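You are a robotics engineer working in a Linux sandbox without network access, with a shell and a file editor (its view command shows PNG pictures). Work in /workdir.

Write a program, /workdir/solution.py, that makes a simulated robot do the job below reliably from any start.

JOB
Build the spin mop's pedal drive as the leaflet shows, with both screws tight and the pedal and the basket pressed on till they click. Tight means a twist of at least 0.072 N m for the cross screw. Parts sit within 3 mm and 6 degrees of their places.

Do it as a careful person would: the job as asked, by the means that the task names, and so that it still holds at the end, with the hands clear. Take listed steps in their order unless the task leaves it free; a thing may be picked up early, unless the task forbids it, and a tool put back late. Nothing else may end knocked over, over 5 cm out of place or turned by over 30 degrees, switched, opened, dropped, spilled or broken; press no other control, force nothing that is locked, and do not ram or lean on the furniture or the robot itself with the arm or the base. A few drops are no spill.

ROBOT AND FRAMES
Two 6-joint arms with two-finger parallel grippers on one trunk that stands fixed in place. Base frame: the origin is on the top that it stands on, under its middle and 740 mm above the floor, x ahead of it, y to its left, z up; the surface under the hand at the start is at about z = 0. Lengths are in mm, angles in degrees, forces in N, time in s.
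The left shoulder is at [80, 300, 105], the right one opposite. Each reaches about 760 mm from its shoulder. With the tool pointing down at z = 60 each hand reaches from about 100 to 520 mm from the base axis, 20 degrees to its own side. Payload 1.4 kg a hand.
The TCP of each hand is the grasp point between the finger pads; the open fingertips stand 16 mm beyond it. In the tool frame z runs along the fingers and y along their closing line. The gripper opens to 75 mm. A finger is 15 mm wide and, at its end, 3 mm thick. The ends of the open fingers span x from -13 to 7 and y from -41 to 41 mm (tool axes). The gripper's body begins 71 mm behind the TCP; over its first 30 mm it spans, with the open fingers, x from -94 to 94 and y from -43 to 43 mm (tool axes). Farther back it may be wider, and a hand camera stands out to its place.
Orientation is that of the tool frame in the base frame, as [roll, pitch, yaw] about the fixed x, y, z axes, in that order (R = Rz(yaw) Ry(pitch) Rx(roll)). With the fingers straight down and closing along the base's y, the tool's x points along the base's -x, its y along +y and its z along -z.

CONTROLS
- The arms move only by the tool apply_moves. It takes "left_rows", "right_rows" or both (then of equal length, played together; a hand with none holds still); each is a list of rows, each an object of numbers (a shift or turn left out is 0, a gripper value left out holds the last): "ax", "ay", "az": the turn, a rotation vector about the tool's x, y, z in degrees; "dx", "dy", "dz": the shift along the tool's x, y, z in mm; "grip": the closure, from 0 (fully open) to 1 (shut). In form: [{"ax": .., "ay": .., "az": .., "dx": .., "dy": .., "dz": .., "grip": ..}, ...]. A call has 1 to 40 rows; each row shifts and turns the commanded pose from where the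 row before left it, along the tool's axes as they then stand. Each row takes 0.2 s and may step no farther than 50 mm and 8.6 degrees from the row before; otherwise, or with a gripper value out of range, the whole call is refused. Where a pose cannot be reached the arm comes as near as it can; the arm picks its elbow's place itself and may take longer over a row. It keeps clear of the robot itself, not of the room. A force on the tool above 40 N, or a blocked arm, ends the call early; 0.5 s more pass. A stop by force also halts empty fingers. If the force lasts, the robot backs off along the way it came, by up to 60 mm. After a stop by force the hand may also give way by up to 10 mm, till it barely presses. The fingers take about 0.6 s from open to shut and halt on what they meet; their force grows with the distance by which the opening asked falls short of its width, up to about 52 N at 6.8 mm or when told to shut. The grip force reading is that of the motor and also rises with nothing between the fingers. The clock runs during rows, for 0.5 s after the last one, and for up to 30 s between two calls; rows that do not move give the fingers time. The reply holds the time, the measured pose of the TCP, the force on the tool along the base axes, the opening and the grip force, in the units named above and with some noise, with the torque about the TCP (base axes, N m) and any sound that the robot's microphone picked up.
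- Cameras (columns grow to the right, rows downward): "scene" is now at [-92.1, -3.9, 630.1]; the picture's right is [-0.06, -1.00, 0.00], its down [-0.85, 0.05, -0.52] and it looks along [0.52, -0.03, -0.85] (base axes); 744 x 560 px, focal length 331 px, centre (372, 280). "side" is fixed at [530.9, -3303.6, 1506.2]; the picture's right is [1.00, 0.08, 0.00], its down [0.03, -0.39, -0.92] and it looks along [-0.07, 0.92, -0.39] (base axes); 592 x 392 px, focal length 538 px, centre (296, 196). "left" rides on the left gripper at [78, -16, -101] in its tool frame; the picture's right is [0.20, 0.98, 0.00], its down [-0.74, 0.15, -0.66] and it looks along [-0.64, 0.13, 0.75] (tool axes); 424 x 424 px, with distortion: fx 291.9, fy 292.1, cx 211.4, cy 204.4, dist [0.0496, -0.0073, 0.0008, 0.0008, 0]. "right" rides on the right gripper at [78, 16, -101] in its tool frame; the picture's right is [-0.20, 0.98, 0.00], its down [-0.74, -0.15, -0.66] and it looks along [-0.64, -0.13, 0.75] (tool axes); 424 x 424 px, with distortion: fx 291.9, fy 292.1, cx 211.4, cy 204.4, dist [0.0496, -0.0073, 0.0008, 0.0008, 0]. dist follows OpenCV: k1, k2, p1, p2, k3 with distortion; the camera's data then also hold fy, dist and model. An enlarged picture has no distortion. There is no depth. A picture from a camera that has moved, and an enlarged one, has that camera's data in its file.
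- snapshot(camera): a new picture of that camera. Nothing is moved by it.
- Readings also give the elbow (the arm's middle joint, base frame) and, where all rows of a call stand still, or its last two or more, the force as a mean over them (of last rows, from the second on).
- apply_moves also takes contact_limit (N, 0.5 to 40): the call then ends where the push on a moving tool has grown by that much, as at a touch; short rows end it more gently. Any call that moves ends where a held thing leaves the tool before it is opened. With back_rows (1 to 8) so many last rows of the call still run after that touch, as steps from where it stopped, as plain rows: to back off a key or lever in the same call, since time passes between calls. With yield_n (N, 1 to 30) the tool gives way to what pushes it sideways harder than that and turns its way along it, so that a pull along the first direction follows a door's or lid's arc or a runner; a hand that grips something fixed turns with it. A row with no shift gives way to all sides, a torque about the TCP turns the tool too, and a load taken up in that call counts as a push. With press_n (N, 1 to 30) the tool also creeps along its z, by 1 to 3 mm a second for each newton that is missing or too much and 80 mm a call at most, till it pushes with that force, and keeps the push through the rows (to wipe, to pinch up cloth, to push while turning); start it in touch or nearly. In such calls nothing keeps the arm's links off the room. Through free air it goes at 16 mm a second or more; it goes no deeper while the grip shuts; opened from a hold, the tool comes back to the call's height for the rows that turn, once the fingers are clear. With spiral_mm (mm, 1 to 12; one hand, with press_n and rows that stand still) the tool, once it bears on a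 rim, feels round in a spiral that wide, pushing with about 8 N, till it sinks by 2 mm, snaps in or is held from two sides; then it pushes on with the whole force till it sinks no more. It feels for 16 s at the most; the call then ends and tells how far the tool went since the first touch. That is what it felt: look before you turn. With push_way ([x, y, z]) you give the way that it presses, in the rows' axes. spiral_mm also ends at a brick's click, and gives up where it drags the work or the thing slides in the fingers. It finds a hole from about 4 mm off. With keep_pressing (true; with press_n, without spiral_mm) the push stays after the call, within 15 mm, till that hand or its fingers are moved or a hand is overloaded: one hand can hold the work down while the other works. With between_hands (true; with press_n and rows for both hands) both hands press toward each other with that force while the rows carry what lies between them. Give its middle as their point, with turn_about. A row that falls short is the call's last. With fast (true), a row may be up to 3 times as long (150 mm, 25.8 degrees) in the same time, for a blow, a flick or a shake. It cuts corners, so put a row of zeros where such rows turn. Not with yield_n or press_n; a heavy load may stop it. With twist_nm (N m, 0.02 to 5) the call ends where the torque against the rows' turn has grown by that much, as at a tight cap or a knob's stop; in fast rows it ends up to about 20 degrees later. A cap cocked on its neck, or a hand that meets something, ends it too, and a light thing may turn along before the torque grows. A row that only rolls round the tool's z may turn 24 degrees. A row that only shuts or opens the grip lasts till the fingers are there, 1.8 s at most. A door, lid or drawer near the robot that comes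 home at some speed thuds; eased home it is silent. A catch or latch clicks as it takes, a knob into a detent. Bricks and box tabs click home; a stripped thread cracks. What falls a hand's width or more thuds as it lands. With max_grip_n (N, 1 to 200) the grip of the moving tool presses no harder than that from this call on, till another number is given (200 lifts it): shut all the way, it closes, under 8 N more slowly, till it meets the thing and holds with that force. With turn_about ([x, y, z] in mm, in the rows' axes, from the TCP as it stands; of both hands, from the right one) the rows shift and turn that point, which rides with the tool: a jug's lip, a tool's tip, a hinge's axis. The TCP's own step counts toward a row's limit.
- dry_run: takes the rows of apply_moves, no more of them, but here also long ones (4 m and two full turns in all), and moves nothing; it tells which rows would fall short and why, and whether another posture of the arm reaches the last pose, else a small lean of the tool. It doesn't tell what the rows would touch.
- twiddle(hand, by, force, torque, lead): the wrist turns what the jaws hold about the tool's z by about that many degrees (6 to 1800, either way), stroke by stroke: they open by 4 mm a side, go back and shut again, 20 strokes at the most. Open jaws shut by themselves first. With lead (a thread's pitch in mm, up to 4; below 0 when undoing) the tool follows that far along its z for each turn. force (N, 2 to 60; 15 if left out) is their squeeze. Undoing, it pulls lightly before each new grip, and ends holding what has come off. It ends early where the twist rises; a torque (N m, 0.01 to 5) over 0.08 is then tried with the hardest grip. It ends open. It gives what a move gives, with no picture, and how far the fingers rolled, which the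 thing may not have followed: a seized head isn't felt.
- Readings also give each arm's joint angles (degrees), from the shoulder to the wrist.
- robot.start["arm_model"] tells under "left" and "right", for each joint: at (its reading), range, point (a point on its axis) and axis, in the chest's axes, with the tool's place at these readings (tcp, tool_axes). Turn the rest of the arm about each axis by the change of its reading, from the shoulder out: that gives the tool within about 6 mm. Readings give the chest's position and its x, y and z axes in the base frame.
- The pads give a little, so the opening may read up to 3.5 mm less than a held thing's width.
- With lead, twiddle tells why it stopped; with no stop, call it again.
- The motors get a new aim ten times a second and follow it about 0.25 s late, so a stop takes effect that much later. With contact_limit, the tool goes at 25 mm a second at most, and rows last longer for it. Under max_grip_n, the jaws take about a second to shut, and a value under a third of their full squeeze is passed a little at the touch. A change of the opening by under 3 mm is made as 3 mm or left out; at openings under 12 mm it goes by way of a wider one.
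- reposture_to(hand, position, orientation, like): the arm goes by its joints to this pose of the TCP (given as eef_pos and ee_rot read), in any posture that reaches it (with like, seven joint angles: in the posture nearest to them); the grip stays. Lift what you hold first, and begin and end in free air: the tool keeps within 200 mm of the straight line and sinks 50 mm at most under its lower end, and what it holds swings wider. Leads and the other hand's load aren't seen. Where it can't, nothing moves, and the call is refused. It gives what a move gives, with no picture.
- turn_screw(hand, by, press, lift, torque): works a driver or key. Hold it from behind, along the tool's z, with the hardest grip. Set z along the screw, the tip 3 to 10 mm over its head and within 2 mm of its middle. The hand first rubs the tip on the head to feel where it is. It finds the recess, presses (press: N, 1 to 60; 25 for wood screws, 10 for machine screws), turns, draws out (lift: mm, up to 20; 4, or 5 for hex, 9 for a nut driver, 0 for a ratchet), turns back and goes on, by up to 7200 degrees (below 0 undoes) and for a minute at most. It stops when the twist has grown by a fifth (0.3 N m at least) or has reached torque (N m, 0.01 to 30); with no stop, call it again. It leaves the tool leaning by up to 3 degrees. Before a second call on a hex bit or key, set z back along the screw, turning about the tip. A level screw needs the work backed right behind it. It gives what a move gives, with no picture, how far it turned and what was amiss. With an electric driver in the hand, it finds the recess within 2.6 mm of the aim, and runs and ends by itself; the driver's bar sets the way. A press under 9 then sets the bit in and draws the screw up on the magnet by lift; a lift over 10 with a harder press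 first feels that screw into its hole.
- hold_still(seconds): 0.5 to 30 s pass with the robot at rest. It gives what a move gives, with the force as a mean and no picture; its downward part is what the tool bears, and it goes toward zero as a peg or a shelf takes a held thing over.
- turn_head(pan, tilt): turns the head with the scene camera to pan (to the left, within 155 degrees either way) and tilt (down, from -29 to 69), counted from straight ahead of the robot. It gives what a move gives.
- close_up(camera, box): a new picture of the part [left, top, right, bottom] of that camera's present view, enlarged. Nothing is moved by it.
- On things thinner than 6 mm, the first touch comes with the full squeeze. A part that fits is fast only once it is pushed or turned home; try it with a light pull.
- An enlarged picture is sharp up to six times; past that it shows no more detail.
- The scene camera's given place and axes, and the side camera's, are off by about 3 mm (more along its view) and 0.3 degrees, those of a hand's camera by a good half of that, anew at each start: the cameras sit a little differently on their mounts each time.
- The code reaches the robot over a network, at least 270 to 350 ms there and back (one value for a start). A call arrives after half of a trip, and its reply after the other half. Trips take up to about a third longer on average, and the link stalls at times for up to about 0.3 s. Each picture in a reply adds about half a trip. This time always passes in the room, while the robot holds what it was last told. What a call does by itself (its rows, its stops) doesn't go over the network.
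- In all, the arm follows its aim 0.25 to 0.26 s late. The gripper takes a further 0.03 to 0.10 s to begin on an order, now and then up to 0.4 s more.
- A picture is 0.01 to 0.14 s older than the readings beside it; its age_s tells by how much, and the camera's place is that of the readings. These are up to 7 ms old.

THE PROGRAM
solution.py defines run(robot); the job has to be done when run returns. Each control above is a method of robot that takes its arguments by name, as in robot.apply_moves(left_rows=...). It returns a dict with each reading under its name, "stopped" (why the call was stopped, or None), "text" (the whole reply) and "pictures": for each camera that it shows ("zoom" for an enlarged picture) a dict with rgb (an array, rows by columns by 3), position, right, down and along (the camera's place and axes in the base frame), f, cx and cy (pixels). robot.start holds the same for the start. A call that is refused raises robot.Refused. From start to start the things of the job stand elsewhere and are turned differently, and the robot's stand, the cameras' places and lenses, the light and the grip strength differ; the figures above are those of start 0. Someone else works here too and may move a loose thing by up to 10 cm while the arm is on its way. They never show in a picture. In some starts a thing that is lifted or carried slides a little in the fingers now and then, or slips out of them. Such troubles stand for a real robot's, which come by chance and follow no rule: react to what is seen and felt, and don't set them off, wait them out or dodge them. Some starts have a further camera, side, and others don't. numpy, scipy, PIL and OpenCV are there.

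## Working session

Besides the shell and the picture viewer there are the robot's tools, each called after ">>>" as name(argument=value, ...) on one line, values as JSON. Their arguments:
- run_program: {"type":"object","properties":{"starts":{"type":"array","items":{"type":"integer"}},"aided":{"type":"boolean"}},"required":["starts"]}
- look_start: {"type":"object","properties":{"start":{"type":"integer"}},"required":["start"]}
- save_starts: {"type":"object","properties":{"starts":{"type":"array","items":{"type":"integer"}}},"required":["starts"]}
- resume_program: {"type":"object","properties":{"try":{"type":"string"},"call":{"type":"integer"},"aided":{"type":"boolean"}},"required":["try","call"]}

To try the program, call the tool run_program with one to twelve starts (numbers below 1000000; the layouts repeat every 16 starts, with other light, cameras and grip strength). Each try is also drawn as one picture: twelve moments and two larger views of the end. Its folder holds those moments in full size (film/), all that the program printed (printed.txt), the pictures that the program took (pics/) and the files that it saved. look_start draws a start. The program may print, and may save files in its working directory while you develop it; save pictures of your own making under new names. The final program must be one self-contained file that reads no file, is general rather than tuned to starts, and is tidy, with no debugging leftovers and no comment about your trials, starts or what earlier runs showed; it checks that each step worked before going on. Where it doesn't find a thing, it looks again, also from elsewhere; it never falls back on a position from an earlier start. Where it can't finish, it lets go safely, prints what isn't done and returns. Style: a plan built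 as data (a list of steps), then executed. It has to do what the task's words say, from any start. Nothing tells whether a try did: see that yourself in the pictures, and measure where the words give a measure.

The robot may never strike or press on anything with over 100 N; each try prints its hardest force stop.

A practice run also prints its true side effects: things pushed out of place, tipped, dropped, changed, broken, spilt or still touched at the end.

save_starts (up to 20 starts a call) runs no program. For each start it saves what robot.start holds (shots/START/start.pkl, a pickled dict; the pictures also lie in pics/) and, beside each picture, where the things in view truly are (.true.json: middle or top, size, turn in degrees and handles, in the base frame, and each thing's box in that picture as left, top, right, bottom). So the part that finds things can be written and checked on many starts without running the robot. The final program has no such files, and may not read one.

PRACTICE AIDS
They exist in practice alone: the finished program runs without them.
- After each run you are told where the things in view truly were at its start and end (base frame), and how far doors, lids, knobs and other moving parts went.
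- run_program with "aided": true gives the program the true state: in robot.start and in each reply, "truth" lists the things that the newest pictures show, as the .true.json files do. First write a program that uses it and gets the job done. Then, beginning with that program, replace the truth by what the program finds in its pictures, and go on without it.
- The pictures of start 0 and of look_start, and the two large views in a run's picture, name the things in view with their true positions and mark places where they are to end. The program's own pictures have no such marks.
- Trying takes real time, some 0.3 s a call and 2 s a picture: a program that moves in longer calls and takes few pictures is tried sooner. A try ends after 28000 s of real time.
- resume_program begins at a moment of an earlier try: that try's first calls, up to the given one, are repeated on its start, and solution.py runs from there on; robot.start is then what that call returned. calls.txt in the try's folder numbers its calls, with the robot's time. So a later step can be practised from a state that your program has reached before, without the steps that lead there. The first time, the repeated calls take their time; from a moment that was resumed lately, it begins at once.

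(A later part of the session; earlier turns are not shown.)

```bash
cd /workdir && cat src/d_parts.py
```

```text
# ---------------------------------------------------------------- the things of the job
# Each has its origin in the middle of its underside, the spring in its very middle. The housing's tongue points along -y.

FLOOR, WALL_TOP, INNER_WALL, CHANNEL_X, AXLE_Y = 4.0, 12.0, 44.6, -49.85, 2.05
PINS = {"white gear": -31.13, "yellow gear": 16.86, "spindle": 59.9}
POSTS = [(-74.25, 34.1), (-74.25, -34.1)]
COVER_TOP, PEG, SQUARE_PHASE = 25.1, (-0.25, -42.0), radians(15)
SCREW_SHANK, SCREW_LENGTH, SPRING_ON_REST = 14.0, 18.0, 11.6
CARD = shift(y=-94) @ spin(radians(-27), 0)


def housing_shape():
    solids = [box(-86, 86, -47, 47, 0, FLOOR), box(-61.85, -37.9, -105.2, -47, 0, FLOOR)]
    solids += [box(*outline, FLOOR, WALL_TOP) for outline in (
        (-86, 86, 44.6, 47), (83.55, 86, -47, 44.6), (-86, -83.55, -47, 44.6), (-83.55, -61.85, -47, -44.6),
        (-37.9, 83.55, -47, -44.6))]
    solids += [box(*outline, FLOOR, 9) for outline in (
        (-61.85, -59.35, -105.2, 44.6), (-40.35, -37.9, -105.2, -20.4), (-59.35, -40.35, -105.2, -102.7),
        (-45.65, -43.05, 20.4, 44.6))]
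    solids += [cone(x, y, 6, 6, FLOOR, 35.1) for x, y in POSTS]
    for x, top in zip(PINS.values(), (31.5, 31.5, 26.5)):
        solids += [cone(x, AXLE_Y, 2.72, 2.72, FLOOR, top - 1.5), cone(x, AXLE_Y, 2.72, 1.5, top - 1.5, top)]
    return Shape(solids, "teal", 1.5, [edge for x, y in POSTS for edge in hole(x, y, 35.1, 2.5)])


def cover_shape():
    boss = PINS["spindle"], AXLE_Y
    solids = [box(-86, 86, -47, 47, 0, COVER_TOP), box(-25.65, 13.35, -5.5, 9.5, COVER_TOP, 35.2),
              cone(*boss, 14, 14, COVER_TOP, 37, 40)]
    return Shape(solids, "teal", 1.5, hole(*boss, 37, 7.1, 32) + [edge for x, y in POSTS for edge in hole(x, y, COVER_TOP, 2.87)])


def bar_shape():
    outline, peg = tooth(2.41, 8.1, (1.9, 1.95, 0.55)), shift(*PEG)
    solids = [box(-8.5, 2.41, -57, 57, 0, 9.55), box(2.41, 8.23, -57, -0.57, 0, 9.55),
              box(-3.95, 3.95, -3.95, 3.95, 9.55, 16.5, frame=peg), Solid(square(3.95), square(3.2), 16.5, 18.3, frame=peg)]
    return Shape(solids + [Solid(outline, outline, 0, 8.9, frame=shift(y=10.25 + 7.85 * k)) for k in range(6)], "black", 1.2)


def spring_shape(phase=0.0):
    t = np.linspace(-3.5, 3.5, 113)
    along = np.interp(t, [-3.5, -2.85, 2.85, 3.5], [-13.8, -13.13, 13.13, 13.8])
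    return Shape([], None, 0.7, wire(np.c_[5.1 * sin(2 * pi * t + phase), along, 5.1 * cos(2 * pi * t + phase)], 0.75))


def rest_shape():
    return Shape([box(-16, 16, -22, 22, 0, 5.5), box(6.45, 9.75, -20.2, 20.2, 5.5, 8.7), box(-9.75, -6.45, -20.2, 20.2, 5.5, 8.7)],
                 "wood", 1.0)


def yellow_shape():
    return Shape(gear(22, 0, 10) + gear(10, 10, 21.1) + [cone(0, 0, 8.1, 8.1, 21.1, 29, 32)], "yellow", 1.0, hole(0, 0, 29, 4.25))


def white_shape():
    return Shape(gear(28, 11.9, 20) + [cone(0, 0, 8.1, 8.1, 20, 29.1, 32)], "white", 1.0, hole(0, 0, 29.1, 4.25))


def spindle_shape():
    top = spin(SQUARE_PHASE)
    return Shape(gear(12, 0, 9.9) + [
        cone(0, 0, 6.39, 6.39, 9.9, 46, 32), cone(0, 0, 6.39, 4.6, 46, 47, 32), box(-4.19, 4.19, -4.19, 4.19, 47, 62.5, frame=top),
        Solid(square(4.19), square(2.8), 62.5, 63.9, frame=top)], "red", 1.0)


def pedal_shape():
    inner, outer = bevelled(23.6, 14.5, 0.9), bevelled(25, 15.9, 1.5)
    ribs = [box(-21, 21, y - 1.27, y + 1.27, 13.8, 16) for y in 6.04 * (np.arange(4) - 1.5)]
    return Shape([Solid(inner, outer, 9.2, 10.6), Solid(outer, outer, 10.6, 12.4), Solid(outer, inner, 12.4, 13.8)] + ribs, "blue", 1.0)


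def basket_shape():
    slope = np.tan(pi / 40)
    low, high = (np.array([[r - 2.4, (2.4 - r) * slope], [r, -r * slope], [r, r * slope], [r - 2.4, (r - 2.4) * slope]]) for r in (46.4, 61.9))
    wall = [Solid(low, high, 0, 62, edged=False, frame=spin(k * pi / 20)) for k in range(40)]
    rim = cone(0, 0, 46.4, 61.9, 0, 62, 60).edges + hole(0, 0, 62, 59.5, 60)
    return Shape(wall + [cone(0, 0, 46.4, 46.4, 0, 3, 40, edged=False), box(-7.7, 7.7, -7.7, 7.7, 3, 22.4)], "white", 2.0, rim)


def screw_shape():
    return Shape([cone(0, 0, 1.45, 2.45, 0, 0.8, 16), cone(0, 0, 2.45, 2.45, 0.8, SCREW_SHANK, 16),
                  cone(0, 0, 4.62, 4.62, SCREW_SHANK, 17, 20), cone(0, 0, 4.62, 3.73, 17, SCREW_LENGTH, 20)], None, 0.5,
                 hole(0, 0, SCREW_LENGTH, 2.96))


def block_shape():
    return Shape([box(-36, 36, -20, 20, 0, 3), box(-28, 28, -13, 13, 3, 11)], "wood", 1.2, hole(-15, 0, 11, 2.6) + hole(15, 0, 11, 2.6))


def handle_shape():
    profile = [(-102, 7.2), (-99, 13.6), (-93, 16.6), (-44, 16.6), (-26, 13), (-16, 12.4), (-5, 13.5), (0, 7.2)]
    lying = shift(z=15.4) @ spin(pi / 2, 1)
    return Shape([cone(0, 0, r0, r1, z0, z1, 16, rims=SMOOTH, frame=lying) for (z0, r0), (z1, r1) in zip(profile, profile[1:])],
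                 "handle", 1.5)


def leaflet_shape():
    return Shape([box(-210, 210, 0, 1, 0, 297, frame=CARD)], None, 4.0)


def slab(x0, x1, y0, y1, top, bottom=0):
    return box(x0, x1, y0, y1, bottom, top, edged=False)


def post(r, top, x=0, y=0, bottom=0):
    return cone(x, y, 1.04 * r, 1.04 * r, bottom, top, 8, edged=False)


TIP, PAD_X = 16.0, 1.0
ANY_WAY, EITHER_WAY, ACROSS = tuple(range(0, 360, 15)), (0, 180), (90, 270)


@dataclass(eq=False)
class Grasp:
    """Where a thing is pinched, how low the fingertips may go (both in its own frame), its width there, the
    turns (degrees) of the closing line from its y, the tilts about that line, the leans about its y, and the force."""
    centre: tuple
    floor: float
    width: float
    yaws: tuple
    tilts: tuple = (0, 8, -8, 16, -16, 24, -24, 32, -32, -40, -47)
    leans: tuple = (0,)
    force: float = 30

    @cached_property
    def poses(self):
        """The tool's poses in the thing's frame."""
        lean, yaw, tilt = radians(list(product(self.leans, self.yaws, self.tilts))).T
        R = turn(1, lean) @ turn(2, yaw) @ turn(1, tilt) @ DOWN
        drop = 5 * np.abs(R[:, 2, 0]) + (self.width / 2 + 3) * np.abs(R[:, 2, 1])
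        depth = (self.centre[2] - self.floor - drop) / -R[:, 2, 2]
        return pose(R, self.centre) @ shift(-PAD_X, 0, depth - TIP)


class HeadGrasp(Grasp):
    """A lying screw's head, pinched from behind and above at that corner of the fingertips which is lowest."""

    @cached_property
    def poses(self):
        lean, yaw = radians(list(product(self.leans, self.yaws))).T
        upright = lean < radians(-65)
        x, depth = np.where(upright, 1.5, np.where(yaw > 0, -1.2, 4.0)), np.where(upright, 3.2, 2.9)
        return pose(turn(1, lean) @ turn(2, yaw) @ DOWN, self.centre) @ shift(-x, 0, depth - TIP)


@dataclass
class Kind:
    """A thing's shape, the turn after which it looks the same, the rough solids that the hands keep clear of,
    its grasps (all but the first only serve to move it about the table), how it lies on the table, into how many
    turns that look nearly alike its period falls, and the merit that a fit must have for it to count as found."""
    shape: Shape
    period: float
    blocks: list
    grasps: list = ()
    lie: np.ndarray = field(default_factory=lambda: np.eye(4))
    twins: int = 1
    least: float = 0.72

    @cached_property
    def hull(self):
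        """Points all over the rough solids."""
        return np.concatenate([np.r_[s.corners, (s.corners + np.roll(s.corners, 1, 0)) / 2] for s in self.blocks])

    @cached_property
    def footprint(self):
        """Points all over the ground that it takes as it lies."""
        corners = carry(self.lie, self.hull)
        grid = np.mgrid[-120:121:12.0, -120:121:12.0, 0:1].reshape(3, -1).T
        under = carry(inv(self.lie), grid)
        below = np.any([solid.hides(under, np.tile(self.lie[2, :3], (len(under), 1))) for solid in self.blocks], axis=0)
        return np.r_[under[below], self.hull[cv2.convexHull(corners[:, :2].astype(np.float32), returnPoints=False)[:, 0]]]


def kinds():
    housing, cover, rest, block = housing_shape(), cover_shape(), rest_shape(), block_shape()
    return {
        "housing": Kind(housing, 2 * pi, housing.solids[:11] + [post(6, 35.1, *at) for at in POSTS]
                        + [post(2.7, 31.5, x, AXLE_Y) for x in PINS.values()],
                        [Grasp((PINS["yellow gear"], AXLE_Y, 21), 14, 5.4, ANY_WAY, force=52)]),
        "cover": Kind(cover, 2 * pi, cover.solids[:2] + [post(14, 37, PINS["spindle"], AXLE_Y)],
                      [Grasp((-4, 2, 30.5), 26.3, 15, EITHER_WAY, force=40), Grasp((PINS["spindle"], AXLE_Y, 32), 26.3, 28, ANY_WAY, force=52)]),
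        "basket": Kind(basket_shape(), pi / 2, [cone(0, 0, 50, 65, 0, 62, 8, edged=False)],
                       [Grasp((0, 0, 18), 12, 15.4, EITHER_WAY + ACROSS, (-8, -14, -20, -26), force=52)]),
        "white gear": Kind(white_shape(), pi / 14, [post(37.4, 20), post(8.1, 29)], [Grasp((0, 0, 25), 21.2, 16.2, ANY_WAY)]),
        "yellow gear": Kind(yellow_shape(), pi, [post(29.9, 10), post(14.9, 21.1), post(8.1, 29)],
                            [Grasp((0, 0, 25.5), 22.1, 16.2, ANY_WAY)], twins=11),
        "spindle": Kind(spindle_shape(), pi / 2, [post(17.3, 10), post(6.4, 64)], [Grasp((0, 0, 39), 31, 12.8, ANY_WAY)], twins=3),
        "bar": Kind(bar_shape(), 2 * pi, [slab(-8.5, 8.2, -57, 57, 9.6), post(5, 18.3, *PEG)], [Grasp((-0.13, -15, 7), 4.3, 16.7, ACROSS)]),
        "pedal": Kind(pedal_shape(), pi, [slab(-25, 25, -16, 16, 16)],
                      [Grasp((0, 0, 11.5), 4, 31.8, EITHER_WAY, force=52), Grasp((0, 0, 11.5), 4, 50, ACROSS)]),
        "rest": Kind(rest, pi, rest.solids),
        "block": Kind(block, pi, block.solids),
        "screwdriver": Kind(handle_shape(), 2 * pi, [slab(-102, 0, -17, 17, 32), slab(0, 104, -7, 9, 20)], least=0.58),
        "spring": Kind(spring_shape(), pi, [slab(-6, 6, -14.5, 14.5, 6, -6)],
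                       [Grasp((0, 0, 0), -2.6, 11.7, ACROSS, force=15), Grasp((0, 0, 1.5), -2.0, 29, EITHER_WAY, force=8)], shift(z=5.85)),
        "screw": Kind(screw_shape(), 2 * pi, [post(4.6, SCREW_LENGTH)],
                      [HeadGrasp((0, 0, 15.5), 0, 9.2, EITHER_WAY, leans=(-38, -42, -46, -54, -63, -72, -80, -88), force=25)],
                      shift(z=3.6) @ spin(radians(80), 1) @ shift(z=-9)),
        "leaflet": Kind(leaflet_shape(), 2 * pi, [Solid(rect(-215, 215, -99, 97), rect(-215, 215, 38, 97), 0, 270, edged=False),
                                                  slab(-2000, 2000, 105, 500, 2000)]),
    }
```

```bash
cd /workdir && cat src/f_body.py src/g_model.py src/h_arm.py
```

```text
# ---------------------------------------------------------------- the robot's body

FINGER = np.array([[14.9, -3.5, 3.0], [-14.1, -35.5, 7.7], [-61.0, -80.0, 28.0]])  # tool z, x of the slanted edge, thickness
STRAIGHT_EDGE, FINGERS_SEEM_NEARER = 6.5, 1.4
FOLDED = radians([0, -35, 25, -25, 0, 0])
MAST = [Solid(rect(-25, 25, -25, 25), rect(-190, -140, -25, 25), 0, 560, edged=False), slab(-50, 42, -45, 45, 25)]
ARM_BASE = [post(48, 110), slab(-42, 42, -104, 104, 6)]
KEEP_OUT = [Solid(ring(0, 0, 46, 8), ring(-120, 0, 42, 8), 0, 600, edged=False)] + MAST[1:] + [
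    solid for y in (300, -300) for solid in (post(60, 165, 60, y), slab(18, 102, y - 104, y + 104, 6))]


def fingers(width, sections=2):
    """The fingers' shape in the tool's frame."""
    solids = []
    for side, k in product((1, -1), range(sections)):
        outer, inner = (rect(far, STRAIGHT_EDGE, *sorted([side * width / 2, side * (width / 2 + thick)])) for _, far, thick in FINGER[k:k + 2])
        solids.append(Solid(inner, outer, FINGER[k + 1, 0], FINGER[k, 0]))
    return Shape(solids, "black", 0.6)


def gripper_balls(hand, width):
    """Balls that fill the gripper, in the tool's frame: x, y, z, radius and the room that each should have."""
    balls = []
    for z in (14.4, 11, 7, 2, -4, -11, -20, -32, -46):
        far, r = np.interp(-z, -FINGER[:, 0], FINGER[:, 1]), np.interp(-z, -FINGER[:, 0], FINGER[:, 2]) / 2
        xs = np.linspace(far + r, STRAIGHT_EDGE - r, 2 + int((STRAIGHT_EDGE - far - 2 * r) / (2.2 * r + 2)))
        balls += [(x, side * (width / 2 + r), z, r, 1.5 + r / 2) for x in xs for side in (1, -1)]
    balls += [(x, y, -85, 17, 8) for x in (-78, -52, -26, -2) for y in (-36, -12, 12, 36)]
    balls += [(-44, 0, -125, 38, 12), (-44, 0, -165, 42, 15), (78, -16 * SIDES[hand], -101, 20, 8)]
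    return np.array(balls + [(x, -10 * SIDES[hand], -120, 14, 8) for x in (20, 50)])


def arm_balls(frames):
    """Balls that fill an arm from its shoulder to its wrist, for the frames that 'chain' gives."""
    steps = np.linspace(0, 1, 6)[:, None]
    links = steps * LINKS[2], FOREARM - (1 - steps) * [205, 0, 0], [[55, 0, -30], [55, 0, -80]]
    centres = np.concatenate([carry(frame, points) for frame, points in zip(frames[1:4], links)], -2)
    return centres, np.array([50, 40, 36, 36, 42, 55, 48, 38, 34, 34, 38, 46, 42, 42.0])


def arm_outlines(frames, hand, width):
    """Clouds of points whose hulls cover what the arm hides in a picture."""
    star = unit(np.array([v for v in product((-1, 0, 1), repeat=3) if any(v)], float))
    centres, radii = arm_balls(frames)
    balls = gripper_balls(hand, width)
    centres, radii = np.r_[centres, carry(frames[-1], balls[:, :3])], np.r_[radii, balls[:, 3]] + 10
    last = len(centres) - 1
    groups = [[k, k + 1] for k in range(11)] + [range(14, last - 4), [11, 12, 13, last - 4, last - 3], [last - 2, last - 1, last]]
    clouds = [(centres[group, None] + radii[group, None, None] * star).reshape(-1, 3) for group in map(list, groups)]
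    return clouds + [carry(foot_of(hand), solid.corners) for solid in ARM_BASE]


class Obstacles:
    """What a hand keeps clear of: the table, convex solids, the balls of the other arm and clutter of unknown shape."""

    def __init__(self, placed, balls, clutter):
        planes = [np.resize(np.c_[s.normals, -s.offsets], (10, 4)) @ inv(T) for solids, T in placed for s in solids]
        self.planes, self.balls, self.clutter = np.array(planes, np.float32), balls, clutter

    def room(self, points, radii, over_table=True):
        """The free distance around each ball."""
        spots = points.reshape(-1, 3).astype(np.float32)
        low, high = spots.min(0), spots.max(0)
        least = (self.planes[..., :3] * np.where(self.planes[..., :3] > 0, low, high)).sum(2) + self.planes[..., 3]
        free = np.minimum(spots[:, 2] if over_table else 80, self.clutter.distance(spots))
        for planes in self.planes[least.max(1) < 80]:
            free = np.minimum(free, (planes[:, :3] @ spots.T + planes[:, 3:]).max(0))
        for centre, radius in zip(*self.balls):
            if norm(centre - centre.clip(low, high)) < radius + 80:
                free = np.minimum(free, norm(spots - centre, axis=1) - radius)
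        return free.reshape(points.shape[:-1]) - radii


class Clutter:
    """A map of the places where something other than bare table or a known thing was seen."""
    CELL, CORNER, SIZE, HEIGHT = 4.0, np.array([-200.0, -900.0]), (300, 450), 33.0

    def __init__(self):
        self.taken = np.zeros(self.SIZE, bool)
        self.apart = np.full(self.SIZE, 1e3, np.float32)
        self.cells = np.dstack([np.dstack(np.indices(self.SIZE)) * self.CELL + self.CORNER, np.full(self.SIZE, 10.0)])

    def update(self, view, strange, known):
        pixels = view.project(self.cells)
        seen = view.shows(pixels) & (sample(known, pixels) == 0)
        self.taken = np.where(seen, sample(strange, pixels) > 0, self.taken)
        self.apart = cv2.distanceTransform((~self.taken).astype(np.uint8), cv2.DIST_L2, 5).clip(0, 250) * self.CELL

    def distance(self, points):
        i, j = ((points[:, :2] - self.CORNER) / self.CELL).round().clip(0, np.array(self.SIZE) - 1).astype(int).T
        aside, above = self.apart[i, j] - self.CELL, points[:, 2] - self.HEIGHT
        return np.where((aside > 0) & (above > 0), np.hypot(aside, above), np.maximum(aside, above))


# ---------------------------------------------------------------- calibration

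@dataclass
class Sighting:
    """A thing's pose in a camera's frame and its covariance, with the arm's joints and the side that their play was on.
    'spot' numbers the thing's place on the table; 'lie' is its pose in that place's frame."""
    camera: str
    q: np.ndarray
    slack: np.ndarray
    local: np.ndarray
    covariance: np.ndarray
    spot: int
    lie: np.ndarray


class Calibration:
    """The errors of both arms and of the cameras, estimated together with the places of the things seen at rest."""
    OFFSETS, FOOT, MOUNT, PLAY = slice(0, 6), slice(6, 12), slice(12, 18), slice(18, 24)
    ARM_DOUBT = np.r_[radians([1.5, 3, 3, 3, 3, 3]), doubt(14, [0.5, 0.5, 0.1]), doubt(0.4, 0.2), radians([0.06] * 6)]
    ARM_GUESS = np.r_[np.zeros(18), radians([0.11, 0.02, 0.02, 0.02, 0.02, 0.02])]
    WOBBLE = doubt(0.45, 0.13)
    HOME = radians([0, 25, -13, -12, 0, 0])

    def __init__(self, start):
        self.head = picture_pose(start["pictures"]["scene"])
        self.mounts = {hand: inv(read_pose(start, hand)) @ picture_pose(start["pictures"][hand]) for hand in SIDES}
        self.guess = np.r_[self.ARM_GUESS, self.ARM_GUESS, np.zeros(6)]
        self.doubt = np.r_[self.ARM_DOUBT, self.ARM_DOUBT, doubt([3, 3, 5], 0.3)]
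        self.x, self.sightings, self.eyes = self.guess.copy(), [], {hand: [] for hand in SIDES}

    def errors(self, hand, x=None):
        return (self.x if x is None else x)[0 if hand == "left" else 24:][:24]

    def foot(self, hand, x=None):
        return foot_of(hand) @ from_twist(self.errors(hand, x)[self.FOOT])

    def offsets(self, hand, slack, x=None):
        errors = self.errors(hand, x)
        return errors[self.OFFSETS] + errors[self.PLAY] * slack

    def frames(self, hand, q, slack=0, x=None):
        return chain(self.foot(hand, x), q + self.offsets(hand, slack, x))

    def mount(self, hand, x=None):
        return from_twist(self.errors(hand, x)[self.MOUNT]) @ self.mounts[hand]

    def camera(self, name, q=None, slack=0, x=None):
        if name == "scene":
            return self.head @ from_twist((self.x if x is None else x)[48:54])
        return self.frames(name, q, slack, x)[-1] @ self.mount(name, x)

    def add_mount(self, hand, eye):
        """Takes in a measurement of where a hand's camera sits on its tool."""
        self.eyes[hand].append(eye)
        self.mounts[hand][:3, 3] = np.median(self.eyes[hand], axis=0)

    def new_spot(self, T, spread):
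        """Opens a place on the table near the pose T, within so many mm, and gives its number."""
        place = [T[0, 3], T[1, 3], yaw_of(T)]
        self.x, self.guess = np.r_[self.x, place], np.r_[self.guess, place]
        self.doubt = np.r_[self.doubt, spread, spread, spread / 50]
        return (len(self.x) - 54) // 3 - 1

    def spot(self, number, x=None):
        return flat(*(self.x if x is None else x)[54:].reshape(-1, 3)[number].T)

    def add(self, sighting):
        """Takes the sighting in, and gives the thing's pose as the camera that saw it has it."""
        self.sightings.append(sighting)
        self.solve()
        resting = self.spot(sighting.spot) @ sighting.lie
        seen = self.camera(sighting.camera, sighting.q, sighting.slack) @ sighting.local
        wobble = np.diag(self.WOBBLE ** 2)
        return resting @ from_twist(wobble @ np.linalg.solve(wobble + sighting.covariance, to_twist(inv(resting) @ seen)))

    def solve(self):
        groups = []
        for name in {s.camera for s in self.sightings}:
            own = [s for s in self.sightings if s.camera == name]
            wobble = np.diag(self.WOBBLE ** 2)
            groups.append((name, *(np.array([getattr(s, key) for s in own]) for key in ("q", "slack", "local", "spot", "lie")),
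                           np.linalg.inv(np.linalg.cholesky([s.covariance + wobble for s in own]))))

        def misses(x):
            rows = [(weights @ to_twist(inv(self.spot(spots, x) @ lies) @ self.camera(name, q, slack, x) @ local)[..., None])[..., 0]
                    for name, q, slack, local, spots, lies, weights in groups]
            home = [(self.frames(hand, self.HOME, 0, x)[-1] - chain(foot_of(hand), self.HOME)[-1])[:3, 3] / 4 for hand in SIDES]
            return np.concatenate(rows + [np.concatenate(home)[None]])

        for _ in range(6):
            miss = misses(self.x)
            J = np.stack([(misses(self.x + 1e-3 * nudge) - miss) * 1e3 for nudge in np.diag(self.doubt)], -1)
            prior, step = (self.x - self.guess) / self.doubt, np.zeros(len(self.x))
            for again in range(4):
                left = miss + J @ step
                weight = 1 / (1 + (left ** 2).mean(1) / 4) if again else np.ones(len(miss))
                A, b = (J * np.sqrt(weight)[:, None, None]).reshape(-1, len(step)), (miss * np.sqrt(weight)[:, None]).ravel()
                step = -np.linalg.solve(A.T @ A + np.eye(len(step)), A.T @ b + prior)
            self.x = self.x + step * self.doubt
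            if np.abs(step[:54]).max() < 0.3:
                break


# ---------------------------------------------------------------- moving an arm

class Arm:
    """One arm. 'q' is what its joints read and 'aim' what they were last told; poses are true ones, by the calibration.
    The joints stick: each stops short by a lag, which is learnt for both directions and added to the next order."""
    STIFFNESS = 1000 * np.array([80, 80, 80, 10, 10, 10.0])

    def __init__(self, robot, hand, model):
        self.robot, self.hand, self.model = robot, hand, model
        self.lag = radians([[-0.22, -0.43, -0.3, -0.19, -0.37, -0.28], [0.22, 0.65, 0.35, 0.21, 0.33, 0.3]])
        self.q, self.aim, self.slack = None, None, np.zeros(6)
        self.load, self.grasp, self.squeeze = None, None, None
        self.read(robot.start)

    def read(self, reply):
        q = solve_joints(foot_of(self.hand), read_pose(reply, self.hand))
        if self.q is not None:
            self.slack = np.clip(self.slack - (q - self.q) / radians(0.13), -1, 1)
        self.q, self.width, self.reply = q, reply[self.hand + "_width"], reply

    @property
    def frames(self):
        return self.model.frames(self.hand, self.q, self.slack)

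    @property
    def pose(self):
        return self.frames[-1]

    @property
    def force(self):
        return np.array(self.reply[self.hand + "_contact_force"])

    def joints_for(self, T):
        """What the joints read when the tool has gone from here to the poses T."""
        true = solve_joints(self.model.foot(self.hand), T)
        travel = true - self.q - self.model.offsets(self.hand, self.slack)
        return true - self.model.offsets(self.hand, np.clip(self.slack - travel / radians(0.03), -1, 1))

    def levers(self, point):
        """How a point that rides with the tool moves with each joint."""
        return np.array([np.cross(F[:3, axis], point - F[:3, 3]) for F, axis in zip(self.frames, AXES)]).T

    def anchor(self):
        """Tells the arm to be where it is, so that the aim is known."""
        self.aim, place = self.q, {key: self.reply[f"{self.hand}_{name}"] for key, name in (("position", "eef_pos"), ("orientation", "ee_rot"))}
        self.read(self.robot.reposture_to(hand=self.hand, **place))

    def send(self, aims, width=None, **options):
        """Plays rows through these aims of the joints. Tells whether all of them ran."""
        if self.aim is None:
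            self.anchor()
        poses = chain(foot_of(self.hand), np.r_[[self.aim], aims])[-1]
        steps = to_twist(inv(poses[:-1]) @ poses[1:]) * [1, 1, 1, 180 / pi, 180 / pi, 180 / pi]
        long = np.flatnonzero((norm(steps[:, :3], axis=1) > 49.5) | (norm(steps[:, 3:], axis=1) > 8.5))
        if len(long):
            return self.send(np.insert(aims, long, (np.r_[[self.aim], aims][long] + aims[long]) / 2, axis=0), width, **options)
        rows = [dict(zip(("dx", "dy", "dz", "ax", "ay", "az"), step)) for step in steps.tolist()]
        if width is not None:
            rows = [dict(row, grip=float(np.clip(1 - width / 75, 0, 1))) for row in rows]
        for first in range(0, len(rows), 40):
            self.read(self.robot.apply_moves(**{self.hand + "_rows": rows[first:first + 40]}, **options))
            if self.reply["stopped"] or any("out of reach" in key for key in self.reply):
                self.aim = None
                return False
        self.aim = aims[-1]
        return True

    def led(self, path):
        """The aims that make the joints follow a path; a joint that is to stay keeps its aim."""
        travel = np.diff(np.r_[[self.q], path], axis=0)
        ahead = np.cumsum(travel[::-1], axis=0)[::-1]
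        way = np.tanh(np.where(np.abs(travel) > radians(0.1), travel, ahead[0]) / radians(0.06))
        aims = path - self.lag.mean(0) + way * (self.lag[1] - self.lag[0]) / 2
        return aims if self.aim is None else np.where(travel.any(0), aims, self.aim)

    def relax(self):
        """Stops pushing, by aiming each joint at where it is."""
        self.send(self.q[None] - self.lag.mean(0))

    def follow(self, path, width=None, free=True):
        """Moves along a path of joint readings. In free air the lags are learnt from where it ends."""
        if leeway(path).min() < 0:
            raise Trouble(f"the {self.hand} hand cannot reach that far")
        last = path[-1] - np.r_[[self.q], path][max(len(path) - 3, 0)]
        if not self.send(self.led(path), width):
            raise Trouble(f"the {self.hand} arm was stopped: {self.reply['stopped'] or 'out of reach'}")
        for j in np.flatnonzero((np.abs(last) > radians(0.1)) & free):
            side = int(last[j] < 0)
            self.lag[side, j] += 0.3 * np.clip(self.q[j] - self.aim[j] - self.lag[side, j], -0.008, 0.008)

    def between(self, A, B, step):
        """Poses on the straight way from A to B, at most 'step' mm apart."""
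        twist = to_twist(inv(A) @ B)
        n = int(max(norm(twist[:3]), 250 * norm(twist[3:])) / step) + 1
        return np.array([A @ from_twist(twist * k / n) for k in range(1, n + 1)])

    def line(self, T, step=15, width=None, free=True):
        self.follow(self.joints_for(self.between(self.pose, T, step)), width, free)

    def lifted(self, T, height):
        """The posture from which the shoulder alone lets the tool down by this much, to the pose T."""
        q = self.joints_for(T)
        return q - np.eye(6)[1] * height / norm(T[:2, 3] - self.model.frames(self.hand, q)[1][:2, 3])

    def hover(self, T, height, step=8):
        self.line(self.model.frames(self.hand, self.lifted(T, height), self.slack)[-1], step)

    def settle(self, T, point, radius=0.0, within=0.45):
        """Moves the wrist till the shoulder alone would let a point of the tool down to where the pose T has it,
        turned about the vertical so well that it matters no more at this radius."""
        for tries in range(10):
            here = carry(self.pose, point)
            levers = np.r_[self.levers(here), [[radius * F[2, axis] for F, axis in zip(self.frames, AXES)]]]
            miss = np.r_[carry(T, point) - here, radius * yaw_of(T @ inv(self.pose))]
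            joints = [1, 3, 4, 5] if abs(levers[3, 5]) > 20 else [1, 3, 4]
            step = np.zeros(6)
            step[joints] = np.linalg.solve(levers[:len(joints), joints], miss[:len(joints)])
            step *= (np.abs(step) * norm(levers, axis=0) > within + 0.04 * tries) & (np.arange(6) > 2)
            if not step.any():
                return
            self.follow(self.q + step[None])

    def sink(self, T, point, patience=1.5):
        """Lets a point of the tool down by the shoulder alone, to the height that the pose T has it at, or till the
        shoulder has fallen behind by 'patience' degrees. Gives how far it has stayed above that height."""
        behind, aim = 0.0, self.led(self.q[None])[0]
        aim[1] = self.q[1] - self.lag[0, 1] - radians(0.2)
        for _ in range(60):
            here = carry(self.pose, point)
            above, lever = here[2] - carry(T, point)[2], -self.levers(here)[2, 1]
            if above < 0.8 or behind > radians(patience):
                break
            step = np.clip(0.7 * above / lever, radians(0.25), radians(0.6 + 100 / lever))
            aim = aim + step * np.eye(6)[1]
            if not self.send(aim[None]):
                break
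            moved = (here[2] - carry(self.pose, point)[2]) / lever
            behind = 0.0 if moved > 0.6 * step else behind + step - moved
        return carry(self.pose, point)[2] - carry(T, point)[2]

    def push(self, posture, point, force):
        """Aims so far beyond a posture that the tool, held up there, pushes at this point with the force and does not lean."""
        aim = posture - self.lag.mean(0) + force @ self.levers(point) / self.STIFFNESS
        self.send(np.linspace(self.aim, aim, 4)[1:])

    def rise(self, height):
        """Lifts the tool by the shoulder alone."""
        self.follow(self.q - np.outer([0.3, 0.6, 1], np.eye(6)[1] * height / norm(self.levers(self.pose[:3, 3])[:, 1])))

    @property
    def grips(self):
        """Whether the shut fingers stand as far apart as they should on the thing."""
        return -3.6 < self.width - self.grasp.width < 1.5

    def set_fingers(self, width, squeeze=None):
        options = {} if squeeze in (None, self.squeeze) else {"max_grip_n": squeeze}
        self.squeeze = squeeze or self.squeeze
        if self.aim is None:
            self.anchor()
        self.send(self.aim[None], width, **options)
```

```bash
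cd /workdir && cat src/e_see.py
```

```text
# ---------------------------------------------------------------- pictures

def tint(colour, rgb):
    """How much white-balanced pixels (the table is 1, 1, 1) look like the colour, from 0 to 1."""
    r, g, b = rgb[..., 0], rgb[..., 1], rgb[..., 2]
    level = (r + g + b) / 3 + 0.05
    pale = np.clip((0.5 - (rgb.max(-1) - rgb.min(-1)) / level) / 0.2, 0, 1)
    if colour == "teal":
        value = (np.minimum(g, b + 0.1 * level) - r - 1.5 * np.maximum(0, b - g - 0.12 * level)) / level / 0.55
    elif colour == "yellow":
        value = (np.minimum(r, g / 0.8) - b) / level / 0.9 * np.clip((g / (r + 0.01) - 0.66) / 0.08, 0, 1)
    elif colour == "wood":
        value = (r - b) / level / 0.55 * np.clip((g / (r + 0.01) - 0.48) / 0.08, 0, 1)
    elif colour == "red":
        value = (r - 1.35 * np.maximum(g, b)) / level / 0.7
    elif colour == "blue":
        value = (b - np.maximum(r, 1.15 * g)) / level / 0.45
    elif colour == "black":
        value = (0.85 - level) / 0.4 * pale
    elif colour == "handle":
        value = tint("red", rgb) + tint("black", rgb)
    else:
        value = (level - 0.85) / 0.6 * pale
    return np.clip(value, 0, 1)


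def sample(image, pixels):
    """Bilinear values of the image at a grid of pixels."""
    grid = pixels.astype(np.float32)
    return cv2.remap(image, grid[..., 0], grid[..., 1], cv2.INTER_LINEAR, borderMode=cv2.BORDER_REPLICATE)


def blurred(image, sigma):
    return cv2.GaussianBlur(image, (0, 0), sigma)


def slopes(image):
    return [cv2.Sobel(image, cv2.CV_32F, 1 - k, k, scale=1 / 8) for k in (0, 1)]


class View:
    """An undistorted picture with its lens; 'pose' is the best guess of where the camera stood."""

    def __init__(self, picture, where, white=None, covers=(), camera=None):
        self.raw, self.camera = picture["rgb"], camera
        self.f, self.centre = float(picture["f"]), np.array([picture["cx"], picture["cy"]]) - 0.5
        self.size = np.array(self.raw.shape[1::-1])
        self.pose, self.covers = where, covers
        self.white = self.table_colour() if white is None else white
        self.rgb = self.raw.astype(np.float32) / self.white.astype(np.float32)
        self.tints, self.levels = {}, {}

    def table_colour(self):
        """The commonest grey that is not dark."""
        pixels = cv2.blur(self.raw, (5, 5))[::4, ::4].reshape(-1, 3).astype(float)
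        grey = pixels[(np.ptp(pixels, axis=1) < 0.22 * pixels.mean(1)) & (pixels.mean(1) > 75)]
        return np.median(grey, axis=0) if len(grey) > 50 else np.full(3, 135.0)

    @cached_property
    def grain(self):
        """The slope that mere noise gives."""
        return float(np.median(norm(np.dstack(slopes(blurred(self.rgb, 0.9)))[::3, ::3], axis=2)))

    @cached_property
    def free(self):
        """The pixels that none of the covering outlines (the robot's own body) takes."""
        mask = np.ones(self.raw.shape[:2], np.uint8)
        for points in self.covers:
            ahead = points[points[:, 2] > 10]
            if len(ahead) > 2:
                cv2.fillConvexPoly(mask, cv2.convexHull(self.pixel(ahead).clip(-2e4, 2e4).round().astype(np.int32)), 0)
        return mask

    @cached_property
    def speckle(self):
        """Small grey marks on grey ground, as bare metal makes them."""
        smooth = blurred(self.rgb, 0.7)
        ground = cv2.medianBlur(self.raw, 31) / self.white.astype(np.float32)
        grey = (np.ptp(smooth, axis=2) < 0.3 * smooth.mean(2) + 0.03) & (np.ptp(ground, axis=2) < 0.25 * ground.mean(2))
        return np.clip(np.abs(smooth.mean(2) / (ground.mean(2) + 0.02) - 1) / 0.25 - 0.15, 0, 1) * grey

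    @cached_property
    def strange(self):
        """The pixels that show neither the bare table nor a shadow on it."""
        smooth = blurred(self.rgb, 1.2)
        level = smooth.mean(2)
        return cv2.morphologyEx(((np.ptp(smooth, axis=2) > 0.22 * level) | (level < 0.42)).astype(np.uint8), cv2.MORPH_OPEN, np.ones((3, 3)))

    def tinted(self, colour):
        if colour not in self.tints:
            self.tints[colour] = tint(colour, blurred(self.rgb, 0.7))
        return self.tints[colour]

    def features(self, colour, scale):
        """At a reduced scale: the edges' direction (as a doubled angle) and the slope of the tint."""
        if (colour, scale) not in self.levels:
            small = cv2.resize(self.rgb, None, fx=scale, fy=scale, interpolation=cv2.INTER_AREA)
            gx, gy = slopes(blurred(small, 0.6))
            strength = (gx * gx + gy * gy).sum(2)
            layers = [layer.sum(2) / (strength + 0.04 ** 2) for layer in (gx * gx - gy * gy, 2 * gx * gy)]
            layers += [-3 * g for g in slopes(tint(colour, small))] if colour else [0 * strength] * 2
            free = cv2.resize(self.free, small.shape[1::-1], interpolation=cv2.INTER_NEAREST)
            self.levels[colour, scale] = blurred(np.dstack(layers) * free[..., None], 0.7)
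        return self.levels[colour, scale]

    def pixel(self, local):
        return self.centre + self.f * local[..., :2] / np.maximum(local[..., 2:], 1.0)

    def project(self, points):
        return self.pixel(carry(inv(self.pose), points))

    def rays(self, pixels):
        offsets = (np.asarray(pixels, float) - self.centre) / self.f
        return np.concatenate([offsets, np.ones_like(offsets[..., :1])], -1) @ self.pose[:3, :3].T

    def on_level(self, pixels, z):
        ways = self.rays(pixels)
        return self.pose[:3, 3] + ways * ((z - self.pose[2, 3]) / np.minimum(ways[..., 2:], -1e-3))

    def shows(self, pixels, margin=3):
        column, row = np.moveaxis(pixels.round().clip(0, self.size - 1).astype(int), -1, 0)
        return ((pixels > margin) & (pixels < self.size - 1 - margin)).all(-1) & (self.free[row, column] > 0)


class Edges:
    """The edge points of a shape at the pose T that a view shows, given other things that may hide them."""

    def __init__(self, view, shape, T, others=(), most=500):
        self.view, self.shape = view, shape
        points, tangents, n1, n2, kind = shape.marks
        eye = carry(inv(T), view.pose[:3, 3])
        ways = unit(eye - points)
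        f1, f2 = (n1 * ways).sum(1), (n2 * ways).sum(1)
        contour = np.where(kind == WIRE, True, (f1 * f2 < 0) & (kind != OPENING))
        use = contour | np.where(kind == OPENING, f2 > 0.2, (f1 > 0) & (f2 > 0) & (kind == SHARP))
        use &= np.abs((tangents * ways).sum(1)) < 0.97
        pick = np.flatnonzero(use)
        pick = pick[np.linspace(0, len(pick) - 1, min(len(pick), 3 * most)).astype(int)]
        points, tangents, n1, n2, kind, ways, contour = (x[pick] for x in (points, tangents, n1, n2, kind, ways, contour))
        outward = unit(np.cross(tangents, ways))
        outward *= np.sign(np.where(kind == WIRE, n1[:, 2], (outward * (n1 + n2)).sum(1)) + 1e-9)[:, None]
        points = points + outward * np.abs(n1[:, 2:]) * (kind == WIRE)[:, None]
        lifted = points + 0.12 * outward * contour[:, None] + 0.3 * ways
        shown = ~shape.hides(lifted, ways)
        whole = shown.sum()
        shown &= view.shows(view.project(carry(T, points)))
        for other, place in others:
            into = inv(place) @ T
            shown[shown] = ~other.hides(carry(into, lifted[shown]), ways[shown] @ into[:3, :3].T)
        self.share = shown.sum() / max(whole, 1)
        keep = np.flatnonzero(shown)
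        keep = keep[np.linspace(0, len(keep) - 1, min(len(keep), most)).astype(int)]
        self.index = pick[keep]
        self.points, self.tangents, self.outward = points[keep], tangents[keep], outward[keep]
        gap = 0.2 + 2.5 * norm(eye - shape.centre) / view.f
        self.outline = contour[keep] & ~shape.hides(self.points + gap * self.outward + 60 * ways[keep], -ways[keep])

    def drawn(self, local):
        """Pixels and outward normals of the points, with the shape at this pose in the camera's frame."""
        at = self.view.pixel(carry(local, self.points))
        along = self.view.pixel(carry(local, self.points + 0.1 * self.tangents)) - at
        normal = unit(along[:, ::-1] * [1, -1])
        out = self.view.pixel(carry(local, self.points + 0.1 * self.outward)) - at
        return at, normal * np.sign((normal * out).sum(1) + 1e-12)[:, None]

    def search(self, local, reach):
        """Looks along each point's normal for the picture's edge: its pixel, the normal and a weight."""
        at, normal = self.drawn(local)
        steps = np.arange(-np.ceil(reach) - 4, np.ceil(reach) + 4.1, 0.5)
        line = at[:, None] + normal[:, None] * steps[:, None]
        side = (normal[:, ::-1] * [1, -1])[:, None]
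        colours = sum(sample(self.view.rgb, line + k * side) for k in (-1, 0, 1)) / 3
        slope = norm(gaussian_filter1d(colours, 1.6, axis=1, order=1), axis=2) * 2
        score = slope / (slope + 0.12)
        if self.shape.colour:
            own = sample(self.view.tinted(self.shape.colour), line)
            inner, outer = np.roll(own, 5, 1), np.roll(own, -5, 1)
            change = np.clip(inner - outer, 0, 1)
            score *= np.where(self.outline[:, None], 0.15 + 0.85 * change, 0.1 + 0.4 * np.maximum(inner, outer))
        peak = (slope >= np.roll(slope, 1, 1)) & (slope > np.roll(slope, -1, 1)) & (np.abs(steps) <= reach)
        best = np.argmax(score * peak * np.exp(-0.5 * (steps / (0.7 * reach)) ** 2), axis=1).clip(1, len(steps) - 2)
        rows = np.arange(len(at))
        left, mid, right = slope[rows, best - 1], slope[rows, best], slope[rows, best + 1]
        offset = steps[best] + 0.25 * np.clip((right - left) / np.maximum(2 * mid - left - right, 1e-6), -2, 2)
        found = at + normal * offset[:, None]
        clear = peak[rows, best] & (mid > max(0.012, 2.2 * min(self.view.grain, 0.015))) & self.view.shows(found, 2)
        return found, normal, score[rows, best] * clear

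    def terms(self, local, found, normal, weight, spread):
        """Normal equations for a twist of the shape in its own frame, and the points' misses in pixels."""
        p = carry(local, self.points)
        miss = ((found - self.view.pixel(p)) * normal).sum(1)
        pull = np.c_[normal, -(normal * p[:, :2]).sum(1) / p[:, 2]] * (self.view.f / p[:, 2:]) @ local[:3, :3]
        J = np.c_[pull, np.cross(self.points, pull)]
        w = weight * np.clip(1 - (miss / spread) ** 2, 0, 1) ** 2
        return (J.T * w) @ J, J.T @ (w * miss), miss


@dataclass
class Fit:
    """A shape fitted to a picture: its pose, the share of its outline and of all its edges that the picture
    bears out, the share of them that is in sight, and the information on the pose."""
    view: View
    pose: np.ndarray
    outline: float = 0.0
    edges: float = 0.0
    share: float = 0.0
    information: np.ndarray = field(default_factory=lambda: np.zeros((6, 6)))

    def __post_init__(self):
        self.local = inv(self.view.pose) @ self.pose
        self.merit = (self.outline + self.edges) / 2

    def covariance(self, shape):
        """The doubt of the pose, with that which flaws of the shape add, most of all to its distance."""
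        flaw = 0.1 if shape.colour else 0.3
        depth = (inv(self.local)[:3, 3] - shape.centre) * flaw / shape.radius
        flaws = np.diag(np.r_[[0.1] * 3, [flaw / shape.radius] * 3] ** 2) + np.pad(np.outer(depth, depth), (0, 3))
        return np.linalg.inv(self.information + np.diag(doubt(100, 60) ** -2)) + flaws


def stiffness_of(shape, T, spread, axes):
    """The information on a twist of the shape at T, given the doubt of its middle along and about the axes."""
    into = adjoint(pose(axes.T @ T[:3, :3]) @ pose(at=-shape.centre))
    return into.T @ np.diag(1 / spread ** 2) @ into


def fit(view, shape, start, spread, reach, others=(), axes=np.eye(3)):
    """Refines a pose on the edges. 'spread' is the start's doubt along and about the axes;
    'reach' is how far, in mm, the edges are sought at first."""
    stiffness, T = stiffness_of(shape, start, spread, axes), start
    for stage, share in enumerate((1, 0.7, 0.45, 0.25, 0.12, 0, 0)):
        if stage in (0, 2, 5):
            edges = Edges(view, shape, T, others)
            if len(edges.points) < 12:
                return Fit(view, start)
        local = inv(view.pose) @ T
        pixels = max(2.5, min(45, share * reach * view.f / max(carry(local, shape.centre)[2], 50)))
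        found, normal, weight = edges.search(local, pixels)
        trust = min(1, 150 / len(weight)) / (0.15 * pixels) ** 2
        for narrow in (1.6, 1.0, 0.7):
            H, push, miss = edges.terms(inv(view.pose) @ T, found, normal, weight * trust, narrow * pixels)
            T = T @ from_twist(np.linalg.solve(H + stiffness, push - stiffness @ to_twist(inv(start) @ T)))
    borne = (np.abs(miss) < 1.3) & (weight > 0.03)
    outline = (borne & (weight > 0.05))[edges.outline].mean() if edges.outline.sum() > 12 else borne.mean()
    return Fit(view, T, outline, borne.mean(), edges.share, H)


def sweep(view, shape, T, reach, others=(), level=True):
    """Slides the shape's edges over the picture by up to 'reach' mm. Gives the best score and the pose there,
    at the same height or, if not 'level', at the same distance."""
    edges = Edges(view, shape, T, others, 250)
    if len(edges.points) < 12:
        return 0.0, T
    local = inv(view.pose) @ T
    middle = carry(local, shape.centre)
    scale = 2 ** (np.round(2 * np.log2(min(1, max(middle[2], 50) / (view.f * shape.grain * 0.8)))) / 2)
    at, normal = edges.drawn(local)
    at = ((at + 0.5) * scale - 0.5).round().astype(int)
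    low, span = at.min(0), int(reach * view.f / max(middle[2], 50) * scale) + 1
    template = np.zeros((*(at.max(0) - low + 1)[::-1], 4), np.float32)
    nx, ny = normal.T
    np.add.at(template, tuple((at - low).T[::-1]), np.c_[nx * nx - ny * ny, 2 * nx * ny, normal * edges.outline[:, None]])
    window = cv2.warpAffine(view.features(shape.colour, scale), np.float32([[1, 0, span - low[0]], [0, 1, span - low[1]]]),
                            (template.shape[1] + 2 * span, template.shape[0] + 2 * span), flags=cv2.INTER_NEAREST)
    _, score, _, best = cv2.minMaxLoc(cv2.matchTemplate(window, template, cv2.TM_CCORR) / len(at))
    pixel, centre = view.pixel(middle) + (np.array(best) - span) / scale, carry(T, shape.centre)
    there = view.on_level(pixel, centre[2]) if level else view.pose[:3, 3] + view.rays(pixel) * middle[2]
    return score, pose(at=there - centre) @ T


def locate(view, shape, starts, reach, spread, others=(), axes=np.eye(3), level=True):
    """The best fit of a shape from several start poses, each of which may be off by 'reach' mm."""
    swept = sorted((sweep(view, shape, T, reach, others, level) for T in starts), key=lambda s: -s[0])
    if reach > 15:
        near = carry(swept[0][1], shape.centre)
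        swept = [sweep(view, shape, pose(at=near - carry(T, shape.centre)) @ T, 0.3 * shape.radius + 3, others, level) for T in starts]
        swept.sort(key=lambda s: -s[0])
    fits = [fit(view, shape, T, spread, 1.5 * shape.grain + 0.03 * shape.radius, others, axes) for _, T in swept[:3]]
    return max(fits, key=lambda f: f.merit)
```

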